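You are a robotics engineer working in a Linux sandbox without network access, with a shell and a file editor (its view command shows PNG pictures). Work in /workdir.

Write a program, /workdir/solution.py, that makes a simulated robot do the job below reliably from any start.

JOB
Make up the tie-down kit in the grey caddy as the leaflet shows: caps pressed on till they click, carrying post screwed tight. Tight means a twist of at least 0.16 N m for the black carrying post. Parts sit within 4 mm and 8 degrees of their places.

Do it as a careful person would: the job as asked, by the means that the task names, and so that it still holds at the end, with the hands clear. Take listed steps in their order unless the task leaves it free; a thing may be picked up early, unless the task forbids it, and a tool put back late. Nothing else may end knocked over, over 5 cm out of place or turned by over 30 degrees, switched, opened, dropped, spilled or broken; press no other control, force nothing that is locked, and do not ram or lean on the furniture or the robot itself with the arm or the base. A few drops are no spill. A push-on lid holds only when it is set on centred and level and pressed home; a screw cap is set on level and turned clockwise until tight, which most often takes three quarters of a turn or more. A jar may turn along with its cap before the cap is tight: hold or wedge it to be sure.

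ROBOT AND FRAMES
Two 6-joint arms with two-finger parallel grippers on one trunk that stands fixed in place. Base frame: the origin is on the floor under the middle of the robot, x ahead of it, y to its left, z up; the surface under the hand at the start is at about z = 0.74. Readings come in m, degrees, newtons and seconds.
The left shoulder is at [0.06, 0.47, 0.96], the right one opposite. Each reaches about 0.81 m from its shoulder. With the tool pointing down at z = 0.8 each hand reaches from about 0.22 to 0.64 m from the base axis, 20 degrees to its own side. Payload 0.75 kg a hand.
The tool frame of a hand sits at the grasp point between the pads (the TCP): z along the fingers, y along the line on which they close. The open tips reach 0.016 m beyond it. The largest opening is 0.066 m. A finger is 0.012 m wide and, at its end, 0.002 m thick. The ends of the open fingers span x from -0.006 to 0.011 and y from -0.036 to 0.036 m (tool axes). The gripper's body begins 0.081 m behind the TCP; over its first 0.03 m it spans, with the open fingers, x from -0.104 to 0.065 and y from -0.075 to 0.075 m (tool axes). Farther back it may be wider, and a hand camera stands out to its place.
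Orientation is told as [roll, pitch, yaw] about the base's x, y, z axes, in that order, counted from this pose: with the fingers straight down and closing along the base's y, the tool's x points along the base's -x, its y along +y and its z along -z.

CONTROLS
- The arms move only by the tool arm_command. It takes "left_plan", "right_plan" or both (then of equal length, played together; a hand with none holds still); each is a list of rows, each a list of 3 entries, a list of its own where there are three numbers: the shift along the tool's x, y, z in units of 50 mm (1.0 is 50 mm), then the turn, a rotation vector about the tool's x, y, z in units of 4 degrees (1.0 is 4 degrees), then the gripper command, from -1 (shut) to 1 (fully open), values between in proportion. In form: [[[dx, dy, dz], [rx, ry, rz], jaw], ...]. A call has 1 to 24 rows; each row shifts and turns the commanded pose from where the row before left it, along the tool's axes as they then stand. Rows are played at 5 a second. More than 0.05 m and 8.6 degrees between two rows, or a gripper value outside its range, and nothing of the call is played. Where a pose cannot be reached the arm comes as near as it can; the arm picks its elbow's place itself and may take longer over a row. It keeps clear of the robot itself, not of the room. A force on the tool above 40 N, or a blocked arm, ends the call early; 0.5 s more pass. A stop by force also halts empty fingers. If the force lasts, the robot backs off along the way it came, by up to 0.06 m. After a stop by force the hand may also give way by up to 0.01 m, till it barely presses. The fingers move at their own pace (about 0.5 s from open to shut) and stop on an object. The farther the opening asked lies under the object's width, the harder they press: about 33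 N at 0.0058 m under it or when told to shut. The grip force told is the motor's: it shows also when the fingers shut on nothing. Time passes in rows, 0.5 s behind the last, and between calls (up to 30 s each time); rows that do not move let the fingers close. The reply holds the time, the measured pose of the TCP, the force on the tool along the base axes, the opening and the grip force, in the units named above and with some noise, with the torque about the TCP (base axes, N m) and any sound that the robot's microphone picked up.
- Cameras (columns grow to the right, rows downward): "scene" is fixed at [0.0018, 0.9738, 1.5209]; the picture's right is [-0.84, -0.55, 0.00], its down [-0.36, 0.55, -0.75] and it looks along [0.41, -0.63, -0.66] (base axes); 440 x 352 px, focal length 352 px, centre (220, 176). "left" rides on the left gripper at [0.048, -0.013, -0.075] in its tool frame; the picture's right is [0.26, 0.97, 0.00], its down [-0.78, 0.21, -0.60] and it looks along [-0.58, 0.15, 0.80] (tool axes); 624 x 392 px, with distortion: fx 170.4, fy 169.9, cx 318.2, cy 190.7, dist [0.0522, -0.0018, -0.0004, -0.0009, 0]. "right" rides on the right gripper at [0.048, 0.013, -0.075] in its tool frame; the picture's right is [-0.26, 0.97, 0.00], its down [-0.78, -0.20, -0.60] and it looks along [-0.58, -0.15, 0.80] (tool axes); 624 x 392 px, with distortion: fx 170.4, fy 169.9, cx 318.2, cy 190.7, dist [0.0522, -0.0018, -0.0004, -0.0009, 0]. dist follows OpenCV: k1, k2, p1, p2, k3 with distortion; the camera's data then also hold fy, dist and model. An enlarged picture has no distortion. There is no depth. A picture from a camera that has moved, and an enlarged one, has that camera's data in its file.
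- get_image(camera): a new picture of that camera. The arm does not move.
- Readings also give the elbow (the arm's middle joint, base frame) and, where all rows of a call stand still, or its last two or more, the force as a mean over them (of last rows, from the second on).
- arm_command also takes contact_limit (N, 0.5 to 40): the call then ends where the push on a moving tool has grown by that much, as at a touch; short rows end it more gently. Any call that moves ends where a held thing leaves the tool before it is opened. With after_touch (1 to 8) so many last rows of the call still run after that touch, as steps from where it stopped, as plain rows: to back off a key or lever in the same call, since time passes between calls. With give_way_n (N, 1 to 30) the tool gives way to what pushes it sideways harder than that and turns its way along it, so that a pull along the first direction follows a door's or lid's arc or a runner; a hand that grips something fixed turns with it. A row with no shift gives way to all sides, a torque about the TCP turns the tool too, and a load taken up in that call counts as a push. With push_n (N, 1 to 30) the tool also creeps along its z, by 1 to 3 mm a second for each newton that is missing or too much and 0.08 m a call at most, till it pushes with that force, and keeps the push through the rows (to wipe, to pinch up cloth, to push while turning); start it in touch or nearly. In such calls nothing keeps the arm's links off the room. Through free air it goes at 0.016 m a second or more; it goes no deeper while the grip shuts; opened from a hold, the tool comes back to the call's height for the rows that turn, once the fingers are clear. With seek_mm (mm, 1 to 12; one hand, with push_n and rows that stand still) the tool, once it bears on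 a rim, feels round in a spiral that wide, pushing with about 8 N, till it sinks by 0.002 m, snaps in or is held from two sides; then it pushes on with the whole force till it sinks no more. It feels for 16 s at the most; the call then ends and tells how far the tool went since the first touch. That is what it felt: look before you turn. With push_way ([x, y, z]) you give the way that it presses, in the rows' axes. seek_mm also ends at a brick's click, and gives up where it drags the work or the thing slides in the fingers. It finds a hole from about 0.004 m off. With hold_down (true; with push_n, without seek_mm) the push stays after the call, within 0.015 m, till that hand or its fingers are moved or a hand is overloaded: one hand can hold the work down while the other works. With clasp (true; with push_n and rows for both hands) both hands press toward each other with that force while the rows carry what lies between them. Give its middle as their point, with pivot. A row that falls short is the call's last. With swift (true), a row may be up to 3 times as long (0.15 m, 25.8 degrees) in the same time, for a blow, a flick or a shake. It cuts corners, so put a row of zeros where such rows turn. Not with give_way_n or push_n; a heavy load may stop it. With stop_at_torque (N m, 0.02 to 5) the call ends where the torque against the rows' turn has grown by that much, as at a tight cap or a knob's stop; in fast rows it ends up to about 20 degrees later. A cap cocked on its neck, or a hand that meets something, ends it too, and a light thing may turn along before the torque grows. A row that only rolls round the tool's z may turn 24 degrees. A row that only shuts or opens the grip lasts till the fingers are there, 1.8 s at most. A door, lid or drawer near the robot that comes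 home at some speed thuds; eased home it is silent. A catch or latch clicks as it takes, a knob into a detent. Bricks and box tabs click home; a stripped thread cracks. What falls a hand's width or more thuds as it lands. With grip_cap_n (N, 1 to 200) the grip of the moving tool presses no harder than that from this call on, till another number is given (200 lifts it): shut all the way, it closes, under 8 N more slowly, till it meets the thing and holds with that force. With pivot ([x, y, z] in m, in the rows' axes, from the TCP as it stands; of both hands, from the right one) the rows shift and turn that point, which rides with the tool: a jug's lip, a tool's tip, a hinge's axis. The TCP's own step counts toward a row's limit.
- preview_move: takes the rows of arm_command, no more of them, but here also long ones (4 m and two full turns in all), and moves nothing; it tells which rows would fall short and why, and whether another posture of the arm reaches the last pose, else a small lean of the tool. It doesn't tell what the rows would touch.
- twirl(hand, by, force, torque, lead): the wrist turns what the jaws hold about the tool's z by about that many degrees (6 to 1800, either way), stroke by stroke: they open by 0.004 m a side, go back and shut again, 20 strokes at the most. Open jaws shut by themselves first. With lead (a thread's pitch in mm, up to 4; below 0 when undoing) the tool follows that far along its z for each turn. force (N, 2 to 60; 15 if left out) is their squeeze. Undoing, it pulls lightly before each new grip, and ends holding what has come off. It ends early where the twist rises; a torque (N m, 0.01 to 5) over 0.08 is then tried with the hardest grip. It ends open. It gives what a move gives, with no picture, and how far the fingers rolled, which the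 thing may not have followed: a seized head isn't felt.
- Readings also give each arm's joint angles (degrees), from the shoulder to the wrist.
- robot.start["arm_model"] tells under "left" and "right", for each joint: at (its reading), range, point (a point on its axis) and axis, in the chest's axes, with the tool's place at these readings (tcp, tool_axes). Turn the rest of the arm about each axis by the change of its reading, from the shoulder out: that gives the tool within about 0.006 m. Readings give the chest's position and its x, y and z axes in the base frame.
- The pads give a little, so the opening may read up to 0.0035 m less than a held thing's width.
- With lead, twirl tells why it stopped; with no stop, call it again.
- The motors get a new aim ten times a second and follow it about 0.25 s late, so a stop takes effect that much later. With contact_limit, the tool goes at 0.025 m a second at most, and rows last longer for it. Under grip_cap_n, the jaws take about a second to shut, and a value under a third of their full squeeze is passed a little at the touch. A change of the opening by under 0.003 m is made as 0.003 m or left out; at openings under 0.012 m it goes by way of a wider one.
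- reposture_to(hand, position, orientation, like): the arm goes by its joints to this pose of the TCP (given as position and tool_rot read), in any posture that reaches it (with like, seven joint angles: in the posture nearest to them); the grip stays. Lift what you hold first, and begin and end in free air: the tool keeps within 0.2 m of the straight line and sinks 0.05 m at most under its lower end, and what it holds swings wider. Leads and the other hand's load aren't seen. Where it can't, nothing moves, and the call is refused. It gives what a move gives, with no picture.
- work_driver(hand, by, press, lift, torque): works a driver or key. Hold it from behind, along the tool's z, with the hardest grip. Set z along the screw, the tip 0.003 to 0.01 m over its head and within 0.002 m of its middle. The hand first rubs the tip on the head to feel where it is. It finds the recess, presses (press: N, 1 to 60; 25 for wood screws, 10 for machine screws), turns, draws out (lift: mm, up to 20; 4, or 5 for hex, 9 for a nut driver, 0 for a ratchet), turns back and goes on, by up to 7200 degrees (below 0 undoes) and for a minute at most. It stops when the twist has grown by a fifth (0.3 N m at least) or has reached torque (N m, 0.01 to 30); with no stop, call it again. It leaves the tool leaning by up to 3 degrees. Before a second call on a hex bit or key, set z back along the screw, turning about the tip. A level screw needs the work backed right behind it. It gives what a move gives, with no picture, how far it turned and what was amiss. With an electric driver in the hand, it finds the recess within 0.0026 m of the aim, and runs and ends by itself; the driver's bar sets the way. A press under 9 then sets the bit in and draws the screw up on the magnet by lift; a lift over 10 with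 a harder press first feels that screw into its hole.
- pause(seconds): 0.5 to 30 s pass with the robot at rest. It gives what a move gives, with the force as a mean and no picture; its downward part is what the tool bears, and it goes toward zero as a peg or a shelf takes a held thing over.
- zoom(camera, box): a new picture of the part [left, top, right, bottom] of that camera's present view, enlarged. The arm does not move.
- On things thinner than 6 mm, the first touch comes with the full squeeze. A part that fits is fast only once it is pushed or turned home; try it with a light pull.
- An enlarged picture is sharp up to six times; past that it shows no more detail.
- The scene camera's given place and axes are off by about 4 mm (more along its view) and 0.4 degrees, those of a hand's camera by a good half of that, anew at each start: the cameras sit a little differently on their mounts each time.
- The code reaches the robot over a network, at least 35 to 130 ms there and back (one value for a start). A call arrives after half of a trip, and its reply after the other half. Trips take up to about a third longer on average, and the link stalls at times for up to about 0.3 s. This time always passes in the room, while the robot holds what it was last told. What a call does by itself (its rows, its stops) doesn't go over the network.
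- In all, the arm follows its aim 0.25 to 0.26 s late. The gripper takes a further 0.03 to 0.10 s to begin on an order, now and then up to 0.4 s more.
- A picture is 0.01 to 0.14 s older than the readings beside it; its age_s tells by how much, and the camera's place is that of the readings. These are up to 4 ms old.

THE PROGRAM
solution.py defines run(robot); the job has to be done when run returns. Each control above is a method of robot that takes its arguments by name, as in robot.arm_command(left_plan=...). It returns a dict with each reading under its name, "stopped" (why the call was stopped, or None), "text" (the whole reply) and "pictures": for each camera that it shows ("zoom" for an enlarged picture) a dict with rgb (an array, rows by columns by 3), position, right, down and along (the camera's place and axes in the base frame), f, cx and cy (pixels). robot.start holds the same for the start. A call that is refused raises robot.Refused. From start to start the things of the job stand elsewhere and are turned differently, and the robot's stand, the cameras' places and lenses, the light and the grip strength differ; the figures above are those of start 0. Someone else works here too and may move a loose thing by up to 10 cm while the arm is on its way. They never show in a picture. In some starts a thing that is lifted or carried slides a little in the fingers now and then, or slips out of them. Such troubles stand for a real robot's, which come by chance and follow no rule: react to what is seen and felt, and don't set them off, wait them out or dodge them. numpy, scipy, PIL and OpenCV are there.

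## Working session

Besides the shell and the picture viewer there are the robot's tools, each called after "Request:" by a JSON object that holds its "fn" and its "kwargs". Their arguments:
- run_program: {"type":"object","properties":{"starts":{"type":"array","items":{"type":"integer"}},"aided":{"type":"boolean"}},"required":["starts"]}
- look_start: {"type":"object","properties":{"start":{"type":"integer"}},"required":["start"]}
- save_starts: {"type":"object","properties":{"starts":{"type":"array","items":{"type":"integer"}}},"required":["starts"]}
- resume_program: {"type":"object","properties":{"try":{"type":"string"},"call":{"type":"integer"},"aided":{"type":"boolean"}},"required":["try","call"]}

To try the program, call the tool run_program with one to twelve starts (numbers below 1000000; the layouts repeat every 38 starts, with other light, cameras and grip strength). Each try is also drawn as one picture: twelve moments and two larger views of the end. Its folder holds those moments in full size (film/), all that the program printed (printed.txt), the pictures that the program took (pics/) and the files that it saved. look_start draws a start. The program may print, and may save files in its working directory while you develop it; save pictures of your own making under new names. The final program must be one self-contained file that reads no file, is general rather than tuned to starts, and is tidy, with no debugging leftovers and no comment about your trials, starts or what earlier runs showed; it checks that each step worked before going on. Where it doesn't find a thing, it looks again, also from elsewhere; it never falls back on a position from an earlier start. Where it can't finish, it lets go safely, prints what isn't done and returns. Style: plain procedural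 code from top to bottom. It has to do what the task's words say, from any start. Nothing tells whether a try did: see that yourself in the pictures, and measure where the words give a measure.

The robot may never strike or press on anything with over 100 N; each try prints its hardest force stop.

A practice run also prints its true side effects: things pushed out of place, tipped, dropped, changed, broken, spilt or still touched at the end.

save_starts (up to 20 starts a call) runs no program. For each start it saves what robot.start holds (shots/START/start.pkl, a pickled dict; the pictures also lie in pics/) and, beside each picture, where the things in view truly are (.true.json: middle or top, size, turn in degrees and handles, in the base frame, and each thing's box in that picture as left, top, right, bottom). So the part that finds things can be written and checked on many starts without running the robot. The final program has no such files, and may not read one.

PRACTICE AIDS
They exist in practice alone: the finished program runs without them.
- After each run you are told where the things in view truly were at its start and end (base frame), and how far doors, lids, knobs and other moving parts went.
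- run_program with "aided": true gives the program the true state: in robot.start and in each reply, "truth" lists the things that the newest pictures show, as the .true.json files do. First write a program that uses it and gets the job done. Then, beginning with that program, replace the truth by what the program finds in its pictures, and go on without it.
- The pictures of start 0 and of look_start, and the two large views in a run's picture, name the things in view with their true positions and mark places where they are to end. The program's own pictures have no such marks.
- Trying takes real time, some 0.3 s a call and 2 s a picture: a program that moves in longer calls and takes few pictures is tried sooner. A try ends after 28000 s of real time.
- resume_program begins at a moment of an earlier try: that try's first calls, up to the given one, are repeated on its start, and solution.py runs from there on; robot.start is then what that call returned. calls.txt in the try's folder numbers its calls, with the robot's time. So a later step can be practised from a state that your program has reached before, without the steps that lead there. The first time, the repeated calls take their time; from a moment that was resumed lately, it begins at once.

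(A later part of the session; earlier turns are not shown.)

```bash
cd /workdir && cat src/50_see.py
```

```text
# ---------------------------------------------------------------- pictures, the caddy and the arms' errors

GRID = 0.004
BIN_HEIGHT = 0.138
LIP, PLATE = 0.177, 0.6
ORIGIN = np.array([0.0, -0.8])
PLACES = np.stack(np.meshgrid(np.arange(250), np.arange(500), indexing="ij"), -1) * GRID + ORIGIN
ERROR_SPREAD = np.r_[np.array([2, 2, 3]) * MM, np.array([0.5, 1, 1, 2, 2, 4]) * DEG, spread(1.5, 0.8)]
SLOTS = {"left": np.r_[0:15, 30:33], "right": np.r_[15:33]}

loose = []
seated = []


def given_pose(pic):
    T = shift(*pic["position"])
    T[:3, :3] = Rotation.from_matrix(np.stack([pic["right"], pic["down"], pic["along"]], 1)).as_matrix()
    return T


def look(hand, point=None, zoom=1.0):
    """A picture without distortion from a hand's camera, enlarged round a point of the room."""
    arm = arms[hand]
    half = np.array(arm["lens"]["rgb"].shape[1::-1]) / 2
    middle = half
    if point is not None:
        X = apply(inv(tool(hand) @ arm["mount"]), np.asarray(point))
        middle = pixels(arm["lens"], X * [1, 1, 1 / (1 + 0.05 * (X[0] ** 2 + X[1] ** 2) / X[2] ** 2)])
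    middle = np.clip(middle, half / zoom, 2 * half - half / zoom)
    box = [int(round(v)) for v in np.r_[middle - half / zoom, middle + half / zoom]]
    pic = dict(cell["robot"].zoom(camera=hand, box=box)["pictures"]["zoom"], hand=hand, gap=arm["gap"], load=arm["load"])
    pic["q"] = arm["q"] = backward(hand, given_pose(pic) @ inv(arm["given mount"]))
    pic["smooth"] = cv2.GaussianBlur(pic["rgb"].astype(np.float32), (0, 0), 0.7)
    return pic


def camera(pic):
    return true_tool(pic["hand"], pic["q"]) @ arms[pic["hand"]]["mount"]


def hidden(pic, things=(), with_load=True):
    """What the hand's fingers and their load hide, and these things, each given as (kind, pose in the room)."""
    hand, view = inv(arms[pic["hand"]]["mount"]), inv(camera(pic))
    mask = paint(pic, blank(pic), finger_solids(pic["gap"]), hand)
    if with_load and pic["load"]:
        paint(pic, mask, SOLIDS[pic["load"]["kind"]], hand @ pic["load"]["held"])
    for kind, pose in things:
        paint(pic, mask, SOLIDS[kind], view @ pose)
    return grown(mask, 2 + int(pic["f"] / 130))


def screened(pic, kind, T):
    """What the fingers and the things on the map of heights hide of a part at the pose T (camera frame)."""
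    C, mask = camera(pic), blank(pic)
    points, u, _ = edges(pic, PATTERNS[kind], T, mask)
    X = apply(C @ T, points)[:, None]
    sight = X + (C[:3, 3] - X) * np.linspace(0.03, 0.8, 80)[:, None]
    behind = (sight[..., 2] - TABLE < height_at("heights", sight) - 2 * MM).any(1)
    mask[tuple(np.round(u[behind, ::-1]).astype(int).T)] = 1
    return grown(mask, 7) | hidden(pic, with_load=False)


def in_caddy(caddy):
    return [(kind, caddy @ seat) for kind, seat in seated]


def all_pixels(rows, columns):
    return np.indices((rows, columns))[::-1].transpose(1, 2, 0)


def behind_plate(pic):
    """What the plate hides on which the arms stand; its lip juts out a little above the table."""
    spots = np.array([on_table(pic, all_pixels(*blank(pic).shape), height) for height in (0.033, 0.103)])
    return ((spots[..., 0] < LIP + 6 * MM) & (np.abs(spots[..., 1]) < PLATE)).any(0)


def mat_shades(pic):
    """The colour that bare mat would have at each pixel; it is dim along the plate's lip."""
    usual = arms[pic["hand"]]["mat"]
    x, y, _ = np.moveaxis(on_table(pic, all_pixels(*blank(pic).shape)), -1, 0)
    r, g, _ = np.moveaxis(pic["smooth"] / usual, -1, 0)
    mat = (r < 1.12 * g) & (g < 1.1) & (x < LIP + 0.06) & (np.abs(y) < PLATE - 0.04) & (hidden(pic) == 0) & ~behind_plate(pic)
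    samples = [(strip, pic["smooth"][mat][np.abs(x[mat] - strip) < 0.003]) for strip in LIP + np.arange(-0.03, 0.06, 0.005)]
    strips, shades = zip(*[(strip, np.median(rgb, 0)) for strip, rgb in samples if len(rgb) > 40], (LIP + 0.06, usual))
    dim = np.dstack([np.interp(x, strips, channel) for channel in np.transpose(shades)])
    return usual + (dim - usual) * np.clip((PLATE + 0.02 - np.abs(y[..., None])) / 0.06, 0, 1)


def colours(pic):
    """Masks of the mat and of what may be each kind of part, by their colours against the mat's."""
    if "colours" not in pic:
        r, g, b = np.moveaxis(np.log((pic["smooth"] + 8) / (mat_shades(pic) + 8)), -1, 0)
        red, blue = r - g, b - g
        mat = (np.abs(red) < 0.1) & (np.abs(blue) < 0.1) & (g > -0.75)
        plain = ~mat & (np.abs(red - 0.15) < 0.25) & (np.abs(blue - 0.1) < 0.25)
        dark, orange = plain & (g < -0.55), blue < 0.1 - 0.25 * red
        pic["colours"] = {"mat": mat, "buckle": plain, "guard": dark, "post": dark, "lever": plain & (g < -0.35),
                          "black": plain & (g < -1.15), "guard top": plain & (red > 0.13), "sheen": plain & (g < 0), "blue": blue > 0.42,
                          "hook": (red > 0.5) & ~orange, "cap": (red > 0.55) & orange,
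                          "yellow": (red > 0.15) & (red <= 0.55) & (blue < -0.4)}
    return pic["colours"]


def mat_colour(pics):
    rgb = np.vstack([pic["smooth"][::3, ::3].reshape(-1, 3) for pic in pics])
    return np.median(rgb[(rgb[:, 1] > 1.1 * rgb[:, 0]) & (rgb[:, 1] > 1.03 * rgb[:, 2]) & (rgb[:, 1] > 50)], 0)


def lifted(pic, mask, points):
    """A picture's mask at points of the room; 0 outside the view."""
    X = apply(inv(camera(pic)), points)
    u = np.clip(pixels(pic, X), -10, 2000).astype(np.float32)
    return cv2.remap(mask.astype(np.float32), u[..., 0], u[..., 1], cv2.INTER_LINEAR) * (X[..., 2] > 0.01)


def on_table(pic, u, height=0.0):
    C = camera(pic)
    ray = rays(pic, np.asarray(u, float)) @ C[:3, :3].T
    return C[:3, 3] + ray * (TABLE + height - C[2, 3]) / np.minimum(ray[..., 2:], -0.01)


def votes(pics, colour, height=0.0):
    """For each place of a level plane: how many pictures show it, and how many show this colour there."""
    points = np.dstack([PLACES, np.full(PLACES.shape[:2], TABLE + height)])
    shown, coloured = np.zeros((2,) + PLACES.shape[:2], np.float32)
    for pic in pics:
        clear = hidden(pic) == 0
        shown += lifted(pic, clear, points)
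        coloured += lifted(pic, clear & colours(pic)[colour], points)
    return shown, coloured


def calibrate_fingers(pics):
    """Moves the camera's place on its hand to where the open fingertips show in these pictures."""
    arm = arms[pics[0]["hand"]]
    given, fits = inv(arm["given mount"]), []
    shifts = grid(1.2 * MM, *[(np.eye(3)[axis], -mm * MM, mm * MM) for axis, mm in enumerate((8, 8, 16))])
    for pic in pics:
        T = scan(pic, "finger", [given], shifts, blank(pic), 3.0)[0]
        cover = grown(paint(pic, blank(pic), finger_solids(OPEN)[2:], T), int(pic["f"] / 12))
        fits.append(fit(pic, "finger", T, cover, spread(4, 0.05), (12, 8, 5, 3, 2)))
    best = max(found for _, found, _ in fits)
    arm["mount"][:3, 3] = np.median([inv(T)[:3, 3] for T, found, _ in fits if found >= 0.85 * best], 0)


def caddy_pose():
    x, y, yaw = cell["state"][30:]
    return flat(x, y, TABLE, yaw)


def over_caddy(place, margin=0.0):
    return (np.abs(apply(inv(caddy_pose()), place)[..., :2]) < np.array([0.16, 0.1]) + margin).all(-1)


def doubt_caddy(mm, degrees):
    cell["covariance"][30:, 30:] += np.diag([mm * MM, mm * MM, degrees * DEG]) ** 2


def expected_caddy(pic, x):
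    """The caddy in the camera's frame for a guess of this arm's errors and of the caddy's place, and its slopes."""
    def pose(v):
        return inv(true_tool(pic["hand"], pic["q"], v[:15]) @ arms[pic["hand"]]["mount"]) @ flat(v[15], v[16], TABLE, v[17])
    T = pose(x)
    return T, np.array([offset(T, pose(x + step)) for step in np.eye(18) * 1e-5]).T / 1e-5


def learn(pic, T, info):
    """A Kalman step on the arms' errors and the caddy's place. A sighting that doesn't agree is turned down."""
    slots, start, P = SLOTS[pic["hand"]], cell["state"], cell["covariance"]
    noise = adjoint(inv(T)) * spread(0.6, 0.2)
    noise = noise @ noise.T + 2 * inv(info + np.diag(spread(50, 10) ** -2))
    x = start
    for _ in range(3):
        expected, H = expected_caddy(pic, x[slots])
        miss = offset(expected, T) + H @ (x - start)[slots]
        S = H @ P[np.ix_(slots, slots)] @ H.T + noise
        gain = P[:, slots] @ H.T @ inv(S)
        x = start + gain @ miss
    if miss @ inv(S) @ miss > 40:
        return False
    cell["state"][:], cell["covariance"] = x, P - gain @ S @ gain.T
    return True


def sight_caddy(pic, pose, rough, things=()):
    """Fits the caddy near a pose of the room; returns it in the camera's frame, the share found and the information."""
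    view = inv(camera(pic))
    cover = hidden(pic, in_caddy(pose) + list(things))
    about_lens = shift(*inv(view @ pose)[:3, 3])
    if not rough:
        sigma = np.r_[4 * MM, 4 * MM, 1.2 * MM, 0.35 * DEG, 0.35 * DEG, 1.5 * DEG]
        return fit(pic, "caddy", view @ pose, cover, sigma, (10, 6, 4, 2.5, 2), about_lens)
    poses = [view @ pose @ spin(2, turn * DEG) for turn in range(-8, 9, 2)]
    step = max(1 * MM, 1.5 * norm((view @ pose)[:3, 3]) / pic["f"])
    shifts = grid(step, *[(view[:3, axis], -0.035, 0.035) for axis in (0, 1)])
    T = scan(pic, "caddy", poses, shifts, cover, 1.5)[0]
    return fit(pic, "caddy", T, cover, spread(20, 4), (12, 8, 6, 4, 2.5, 2))


def share_in_view(pic, caddy):
    """The share of the caddy that a picture shows from high enough above."""
    points = apply(caddy, CADDY_POINTS)
    sight = camera(pic)[:3, 3] - points
    return (lifted(pic, hidden(pic) == 0, points[None]) * (sight[:, 2] > 0.42 * norm(sight, axis=1))).mean()


def right_way_round(pic, T):
    """By how much the ribs and pegs fit a picture better with the caddy at T (camera frame) than turned about."""
    pattern = [], marks(1.5, RIBS_AND_PEGS)
    found = [fit(pic, "caddy", pose, hidden(pic), spread(1, 0.3), (3, 2), pattern=pattern)[1] for pose in (T, T @ spin(2, np.pi))]
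    return found[0] - found[1]


def locate_caddy(pics):
    """Searches wide pictures for a patch of the caddy's size with mat round it, and fits the caddy there."""
    shown, bare = votes(pics, "mat")
    filled = (shown - 2 * bare) / (shown + 0.2)
    best = (-np.inf,)
    for yaw in cell["state"][32] + np.arange(-88, 92, 4) * DEG:
        spots = np.abs((np.indices((111, 111)).transpose(1, 2, 0) - 55) * GRID @ spin(2, yaw)[:2, :2])
        beyond = (spots - [0.162, 0.102]).max(2)
        inside, rim = (beyond < 0) & (beyond > -0.04), (beyond > 0.006) & (beyond < 0.03)
        scores = cv2.filter2D(filled, -1, (inside / inside.sum() - rim / rim.sum()).astype(np.float32),
                              borderType=cv2.BORDER_CONSTANT)
        best = max(best, (scores.max(), *PLACES.reshape(-1, 2)[scores.argmax()], yaw))
    _, x, y, yaw = best
    pose = flat(x, y, TABLE, yaw)
    views = sorted(pics, key=lambda pic: -share_in_view(pic, pose))[:4]
    sightings = [(pic, *sight_caddy(pic, pose, True)) for pic in views if share_in_view(pic, pose) > 0.35]
    if not seated and sum(right_way_round(pic, T) for pic, T, _, _ in sightings) < 0:
        yaw += np.pi
        sightings = [(pic, *sight_caddy(pic, flat(x, y, TABLE, yaw), True)) for pic, _, _, _ in sightings]
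    enough = max([0.45] + [found - 0.2 for _, _, found, _ in sightings])
    good = [sighting for sighting in sightings if sighting[2] > enough]
    if good:
        cell["state"][30:] = x, y, yaw
        doubt_caddy(40, 10)
    return any([learn(pic, T, info) for pic, T, _, info in good])


# ---------------------------------------------------------------- loose parts

def centre(kind, pose):
    return apply(pose, MIDDLES[kind])


def grounded(kind, pose):
    """A pose shifted so that the part's middle is over the origin and its lowest point at z = 0."""
    return shift(*-centre(kind, pose)[:2], -apply(pose, POINTS[kind])[:, 2].min()) @ pose


@cache
def lying(kind):
    """The poses in which a part may stand ready on a floor."""
    return [grounded(kind, spin(2, yaw * DEG) @ rest) for rest in RESTS[kind]
            for yaw in range(0, 180 if kind == "buckle" else 360, 360 if kind in ROUND + ("post",) and rest[2, 2] > 0.9 else 10)]


@cache
def tumbled(kind):
    """Poses turned every way, about 15 degrees apart; guards and coils are the same upside down."""
    return [grounded(kind, spin(2, yaw * DEG) @ spin(0, lean * DEG) @ spin(2, 2 * np.pi * way / ways))
            for lean in range(0, 91 if kind in ("guard", "blue", "yellow") else 181, 15) for yaw in range(0, 360, 15)
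            for ways in [1 if kind in ROUND + ("post",) else round(23 * np.sin(lean * DEG)) + 1] for way in range(ways)]


def lean_of(kind, poses):
    """The angle by which a part is tipped from the way it should lie."""
    lean = np.arccos(np.clip(poses[..., 2, 2], -1, 1))
    if kind == "post":
        return np.minimum(lean, np.abs(lean - np.pi / 2))
    return np.minimum(lean, np.pi - lean) if kind in ("guard", "blue", "yellow") else lean


def set_aside_known(pic, stray=None):
    """Marks what the robot and the caddy hide as no evidence. The kind of a stray may lie in the caddy or on its like."""
    things = in_caddy(caddy_pose())
    if stray:
        things = [(kind, pose) for kind, pose in things if alike(kind, stray)] + [("fittings", caddy_pose())] * (stray in PLAIN)
    things += [("caddy", caddy_pose())] * (not stray)
    plate = behind_plate(pic)
    pic.update(clear=(hidden(pic, things) == 0) & ~plate, plate=plate, shared=0.4 * bool(stray))


def alike(kind, other):
    return kind == other or kind in PLAIN and other in PLAIN


def match(pic, place, kind, poses, reach=20):
    """Lays a part's outline, for each of these poses on the table under a place, best on the colours near that place.

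    Returns the scores, and for each pose the line of sight on which the place would then lie.
    """
    C = camera(pic)
    ahead = (place - C[:3, 3]) / norm(place - C[:3, 3])
    V = C @ nudge(np.r_[0, 0, 0, Rotation.align_vectors([C[:3, :3].T @ ahead], [[0, 0, 1]])[0].as_rotvec()])
    narrow = {"f": norm(place - C[:3, 3]) / (1.5 * MM), "cx": 45, "cy": 45}
    points = apply(V, rays(narrow, all_pixels(90 + 2 * reach, 90 + 2 * reach) - reach))
    kind = "lever" if kind == "buckle" and over_caddy(place, 0.02) else kind
    own = lifted(pic, np.where(pic["plate"], 0.4, colours(pic)[kind] * np.maximum(pic["clear"], pic["shared"])), points)
    beside = lifted(pic, colours(pic)[kind] & pic["clear"], points)
    if kind in PLAIN and not over_caddy(place, 0.02):
        beside = lifted(pic, ~colours(pic)["mat"] & pic["clear"], points)
        own = np.maximum(own, 0.8 * lifted(pic, colours(pic)["sheen"] & pic["clear"], points))
    if kind == "buckle":
        own = own - 0.4 * lifted(pic, colours(pic)["black"] & pic["clear"], points)
    scores, sights = [], []
    for pose in poses:
        body = paint(narrow, np.zeros((90, 90), np.uint8), SOLIDS[kind], inv(V) @ shift(*place[:2], TABLE) @ pose)
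        rim = grown(body, 4) - grown(body, 1)
        fits = (cv2.matchTemplate(own, body / np.float32(body.sum() + 1e-6), cv2.TM_CCORR)
                - cv2.matchTemplate(beside, rim / np.float32(rim.sum() + 1e-6), cv2.TM_CCORR))
        scores.append(fits.max())
        sights.append(np.unravel_index(fits.argmax(), fits.shape)[::-1])
    return np.array(scores), rays(narrow, np.array(sights) - reach + 44.5) @ V[:3, :3].T


def recognise(pic, place, kinds, poses=None, reach=20):
    """The best score, kind and pose for what lies near a place of the table."""
    lens, found = camera(pic)[:3, 3], []
    for kind in kinds:
        scores, sights = match(pic, place, kind, poses or lying(kind), reach)
        best = scores.argmax()
        x, y, _ = lens + sights[best] * (place[2] - lens[2]) / sights[best, 2]
        found.append((scores[best], kind, shift(x, y, TABLE) @ (poses or lying(kind))[best]))
    return max(found, key=lambda result: result[0])


def recheck(pic, part, reach):
    """Matches a part again as it lies; returns the score and the pose."""
    place = centre(part["kind"], part["pose"])
    return recognise(pic, place, [part["kind"]], [shift(*-place[:2], -TABLE) @ part["pose"]], reach)[::2]


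def grain(pic, place):
    """The size of a pixel at a place."""
    sight = place - camera(pic)[:3, 3]
    depth = max(sight @ camera(pic)[:3, 2], 0.01)
    return depth / pic["f"] * np.sqrt(depth / norm(sight))


def patches(pic, kind, known):
    """The places on the table of patches in a kind's colour that the known parts don't explain."""
    rest = colours(pic)[kind] & pic["clear"] & (hidden(pic, [(part["kind"], part["pose"]) for part in known]) == 0)
    rest = cv2.morphologyEx(rest.astype(np.uint8), cv2.MORPH_OPEN, np.ones((2, 2), np.uint8))
    found = [(stats[4], on_table(pic, middle, 0.012)) for stats, middle in zip(*cv2.connectedComponentsWithStats(rest)[2:])]
    return [place for area, place in found[1:]
            if 2e-4 < area * grain(pic, place) ** 2 < 8e-3 and grain(pic, place) < 0.003 and map_value("table", place)]


def gap_between(part, other):
    return norm(centre(part["kind"], part["pose"]) - centre(other["kind"], other["pose"]))


def parts_in(pic):
    """The loose parts that a picture seems to show on the table."""
    found = []
    for kinds in (["hook"], ["blue"], ["yellow"], ["cap"], PLAIN, PLAIN):
        for place in patches(pic, kinds[0], found):
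            score, kind, pose = recognise(pic, place, kinds)
            part = {"kind": kind, "pose": pose, "score": score, "stray": False}
            if score > 0.5 and all(gap_between(part, other) > 0.02 for other in found):
                found.append(part)
    return found


def misses(kind, place):
    """The poses near a place in which a part of this kind was reached for in vain."""
    return [part["pose"] for part in cell["misses"] if part["kind"] == kind and norm(centre(kind, part["pose"]) - place) < 0.03]


def support(part, pics):
    """How well the pictures that show a part's place agree with it, the nearer ones first."""
    place, weights, scores = centre(part["kind"], part["pose"]), [0.02], [part["score"]]
    for pic in pics:
        shown = lifted(pic, pic["clear"], apply(part["pose"], POINTS[part["kind"]])[None]).mean()
        if shown > 0.85 and grain(pic, place) < 0.003:
            weights.append((0.3 / norm(place - camera(pic)[:3, 3])) ** 4)
            scores.append(recheck(pic, part, 7)[0])
    return np.average(scores, weights=weights) * 0.8 ** len(misses(part["kind"], place))


def overlap(part, other):
    """Whether two parts of much the same colour can't both be where they seem to be."""
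    if not alike(part["kind"], other["kind"]):
        return False
    hulls = [cv2.convexHull(apply(p["pose"], POINTS[p["kind"]])[:, :2].astype(np.float32) / MM) for p in (part, other)]
    shared = cv2.intersectConvexConvex(*hulls)[0] / min(map(cv2.contourArea, hulls))
    return shared > 0.3 or gap_between(part, other) < 0.04


def missing(kind):
    """How many parts of a kind are neither in the caddy, nor in a hand, nor known to lie somewhere."""
    known = [part["kind"] for part in loose] + [arms[hand]["load"]["kind"] for hand in HANDS if arms[hand]["load"]]
    return sum(wanted == kind for wanted, _ in SEATS[len(seated):]) - known.count(kind)


def forget(part):
    loose[:] = [other for other in loose if other is not part]


def note_parts(pics):
    """Renews the list of loose parts with what these pictures show; it holds no more of a kind than the kit needs."""
    for pic in pics:
        set_aside_known(pic)
    candidates = [part for pic in pics for part in parts_in(pic)] + loose
    for part in candidates:
        part["score"] = support(part, pics)
    loose.clear()
    for part in sorted(candidates, key=lambda part: -part["score"]):
        if part["score"] > 0.35 and missing(part["kind"]) > 0 and not any(overlap(part, other) for other in loose):
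            loose.append(part)


def tumbled_at(pics, place, kind, before):
    """The score and the pose of a part that lies any way up near a place; before is its pose when last seen."""
    poses = np.array(tumbled(kind))
    axes, propped = poses[:, :3, 2], over_caddy(place, 0.035) or any(apart(shift(*place), part["pose"]) < 0.06 for part in loose)
    prior = 0.02 * axes @ before[:3, 2] - 3 * placed(poses, MIDDLES[kind][None])[:, 0, 2]
    prior -= prior.max() + 0.12 * (np.abs(np.abs(axes[:, 2]) - 0.5) < 0.49) * (not propped)
    prior -= 0.06 * sum(np.abs(axes @ pose[:3, 2]) > 0.9 for pose in misses(kind, place))
    likely = np.argsort(-match(pics[0], place, kind, poses)[0] - prior)[:250]
    scores, sights = map(np.array, zip(*[match(pic, place, kind, poses[likely]) for pic in pics]))
    best = (scores.mean(0) + prior[likely]).argmax()
    across = [np.eye(3) - np.outer(sight, sight) / (sight @ sight) for sight in sights[:, best]]
    lenses = [camera(pic)[:3, 3] for pic in pics]
    meet = np.linalg.solve(sum(across) + 0.001 * np.eye(3), sum(map(np.dot, across, lenses)) + 0.001 * place)
    floor = FLOOR * MM * over_caddy(meet, -0.005)
    height = meet[2] - place[2] if meet[2] - place[2] > floor + 6 * MM else floor
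    scatter = max(norm(A @ (meet - lens)) for A, lens in zip(across, lenses))
    return scores[:, best].mean() - 10 * scatter, shift(*meet[:2], TABLE + height) @ poses[likely[best]]


def find_stray(pics, kind, before):
    """Searches for a part that may have fallen, also in the caddy, and adds it to the loose parts."""
    found, tried = [], []
    for pic in pics:
        set_aside_known(pic, kind)
    places = [place for pic in pics for place in patches(pic, "lever" if kind == "buckle" else kind, loose)]
    for place in sorted(places, key=lambda place: norm(place - before[:3, 3])):
        views = [pic for pic in pics if lifted(pic, hidden(pic) == 0, place + ring(0, 0, 0, 15)[None]).mean() > 0.8]
        if len(tried) < 5 and len(views) > 1 and all(norm(place - other) > 0.03 for other in tried):
            tried.append(place)
            score, pose = tumbled_at(sorted(views, key=lambda pic: grain(pic, place))[:3], place, kind, before)
            score -= 0.15 * (not map_value("was bare", centre(kind, pose)))
            ready = np.sin(lean_of(kind, pose)) < 0.3 and not over_caddy(centre(kind, pose), 0.012)
            part = {"kind": kind, "pose": laid_flat(kind, pose) if ready else pose, "score": score, "stray": not ready}
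            if score > 0.45 and all(gap_between(part, other) > 0.02 for other in loose if alike(kind, other["kind"])):
                found.append(part)
    if found and missing(kind) > 0:
        loose.append(max(found, key=lambda part: part["score"]))


def slot_ahead(pic, T):
    """Above 0 where a buckle fitted at T lies the right way round: its slot's end differs in colour from the lever."""
    ends = []
    for y in (0, 15, -15):
        points = np.array([[(x, y + along, 12) for x in range(-8, 9, 2)] for along in range(-4, 5)]) * MM
        r, g, b = np.log(sample(pic["smooth"], pixels(pic, apply(T, points))).reshape(-1, 3).T + 8)
        ends.append(np.stack([3 * (r - g), 3 * (b - g), g], 1))
    lever = np.median(ends[0], 0)
    return norm(ends[1] - lever, axis=1).mean() - norm(ends[2] - lever, axis=1).mean()


def fit_buckle(pic, near, cover, sigma):
    """Fits a buckle on the mat, turned any way, by its outline, its bright bars and its dark lever."""
    shifts, fits = grid(1.5 * MM, *[(near[:3, axis], -0.012, 0.012) for axis in (0, 1)]), []
    for start in scan(pic, "buckle top", near @ spin(2, np.arange(0, 360, 10) * DEG), shifts, cover, 2.0)[:4]:
        for way in fit(pic, "buckle top", start, cover, sigma, (6, 4, 2.5))[0] @ spin(2, np.array([0, np.pi])):
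            T, found, _ = fit(pic, "buckle", way, cover, sigma / [2, 2, 1, 1, 1, 2], (4, 2.5, 2))
            others = sum(fit(pic, kind, T, cover, spread(0.7, 0.5), (3, 2))[1] for kind in ("buckle top", "lever"))
            fits.append((found + others + 0.3 * slot_ahead(pic, T), T, found))
    return max(fits, key=lambda result: result[0])[1:]


def laid_flat(kind, pose):
    """The nearest pose in which the part rests on the table."""
    rest = max(RESTS[kind], key=lambda rest: rest[2, :3] @ pose[2, :3])
    turn = (pose @ inv(rest))[:2, :2]
    level = flat(0, 0, TABLE, np.arctan2(turn[1, 0] - turn[0, 1], turn[0, 0] + turn[1, 1])) @ rest
    return shift(*(centre(kind, pose) - centre(kind, level))[:2], 0) @ level


def shows_underside(pic, kind, T):
    """Whether a cap fitted at T shows its hole, or a buckle a bright plate instead of its dark lever."""
    spots = {"cap": (ring(0, 0, 14.5, 2, 8), ring(0, 0, 14.5, 9, 16)),
             "buckle": (ring(0, -3, 12.5, 6, 12), np.vstack([rect(0, 0, 13.7, 15.1, y) for y in (3, 9, 15)]))}[kind]
    inner, outer = (np.median(sample(pic["smooth"], pixels(pic, apply(T, points))[None]).sum(-1)) for points in spots)
    return (inner < 0.72 * outer) == (kind == "cap")


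def inspect(hand, part):
    """A loose part's pose as this hand finds it in a close picture; None if it isn't where it was."""
    pic = look(hand, centre(part["kind"], part["pose"]), 1.9)
    set_aside_known(pic, part["stray"] and part["kind"])
    if part["stray"]:
        score, part["pose"] = recheck(pic, part, 10)
        return part["pose"] if score > 0.35 else None
    kind = "guard top" if part["kind"] == "guard" else part["kind"]
    poses = lying(part["kind"]) + [grounded(kind, pose @ FLIPS[kind]) for pose in lying("hook") if kind == "hook"]
    place = centre(kind, part["pose"])
    score, _, pose = recognise(pic, place, [kind], poses)
    if score > 0.2 and norm(centre(kind, pose) - place) > 0.02:
        place = centre(kind, pose)
        score, _, pose = recognise(pic, place, [kind], poses)
    if score < 0.35 or kind == "buckle" and score < recognise(pic, place, PLAIN)[0] - 0.08:
        return None
    view, cover = inv(camera(pic)), hidden(pic) | pic["plate"]
    sigma = np.r_[5 * MM, 5 * MM, 1.5 * MM, 0.5 * DEG, 0.5 * DEG, 8 * DEG]
    if kind == "buckle":
        T, found = fit_buckle(pic, view @ pose, cover, sigma)
    else:
        fits = [fit(pic, kind, view @ start, cover, sigma, (10, 7, 4, 2.5, 2), inv(start) @ shift(*centre(kind, start)))
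                for start in pose @ spin(2, np.array([0, 15, 30] if kind == "post" else [0]) * DEG)]
        T, found, _ = max(fits, key=lambda result: result[1])
    if kind in ("buckle", "cap") and kind in cell["fallen"] and score > 0.55 and shows_underside(pic, kind, T):
        T, found = T @ FLIPS[kind], max(found, score)
    pose = camera(pic) @ T
    stray = pose[2, 2] < -0.5
    part.update(pose=pose if stray else laid_flat(kind, pose), score=max(score, found), stray=stray)
    above = (centre(kind, pose) - centre(kind, part["pose"]))[2]
    enough = {"cap": 0.5, "post": 0.55, "guard top": 0.15}.get(kind, 0.25)
    return raised(part["pose"], above) if found > enough and score + found > 0.9 else None


def map_value(name, points):
    index = np.clip(np.round((points[..., :2] - ORIGIN) / GRID).astype(int), 0, np.array(PLACES.shape[:2]) - 1)
    return cell[name][index[..., 0], index[..., 1]]


def large_patches(mask):
    mask = cv2.morphologyEx(mask.astype(np.uint8), cv2.MORPH_OPEN, np.ones((3, 3), np.uint8))
    _, labels, stats, _ = cv2.connectedComponentsWithStats(mask)
    return (stats[labels, 4] > 300) & (labels > 0)


def map_table(pics):
    """The table is the hull of the bare mat. What stands on it is in the hands' way, also the blue bin's wide rim."""
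    cell["bare"] = large_patches(votes(pics, "mat")[1] > 0.8)
    hull = cv2.convexHull(cv2.findNonZero(cell["bare"].astype(np.uint8)))
    cell["table"] = cv2.fillConvexPoly(np.zeros(PLACES.shape[:2], np.uint8), hull, 1)
    shown, blue = votes(pics, "blue", BIN_HEIGHT - 0.015)
    cell["bin"] = grown(large_patches((shown > 1.5) & (blue > 0.7 * shown) & ~cell["bare"]).astype(np.uint8), 5)
```

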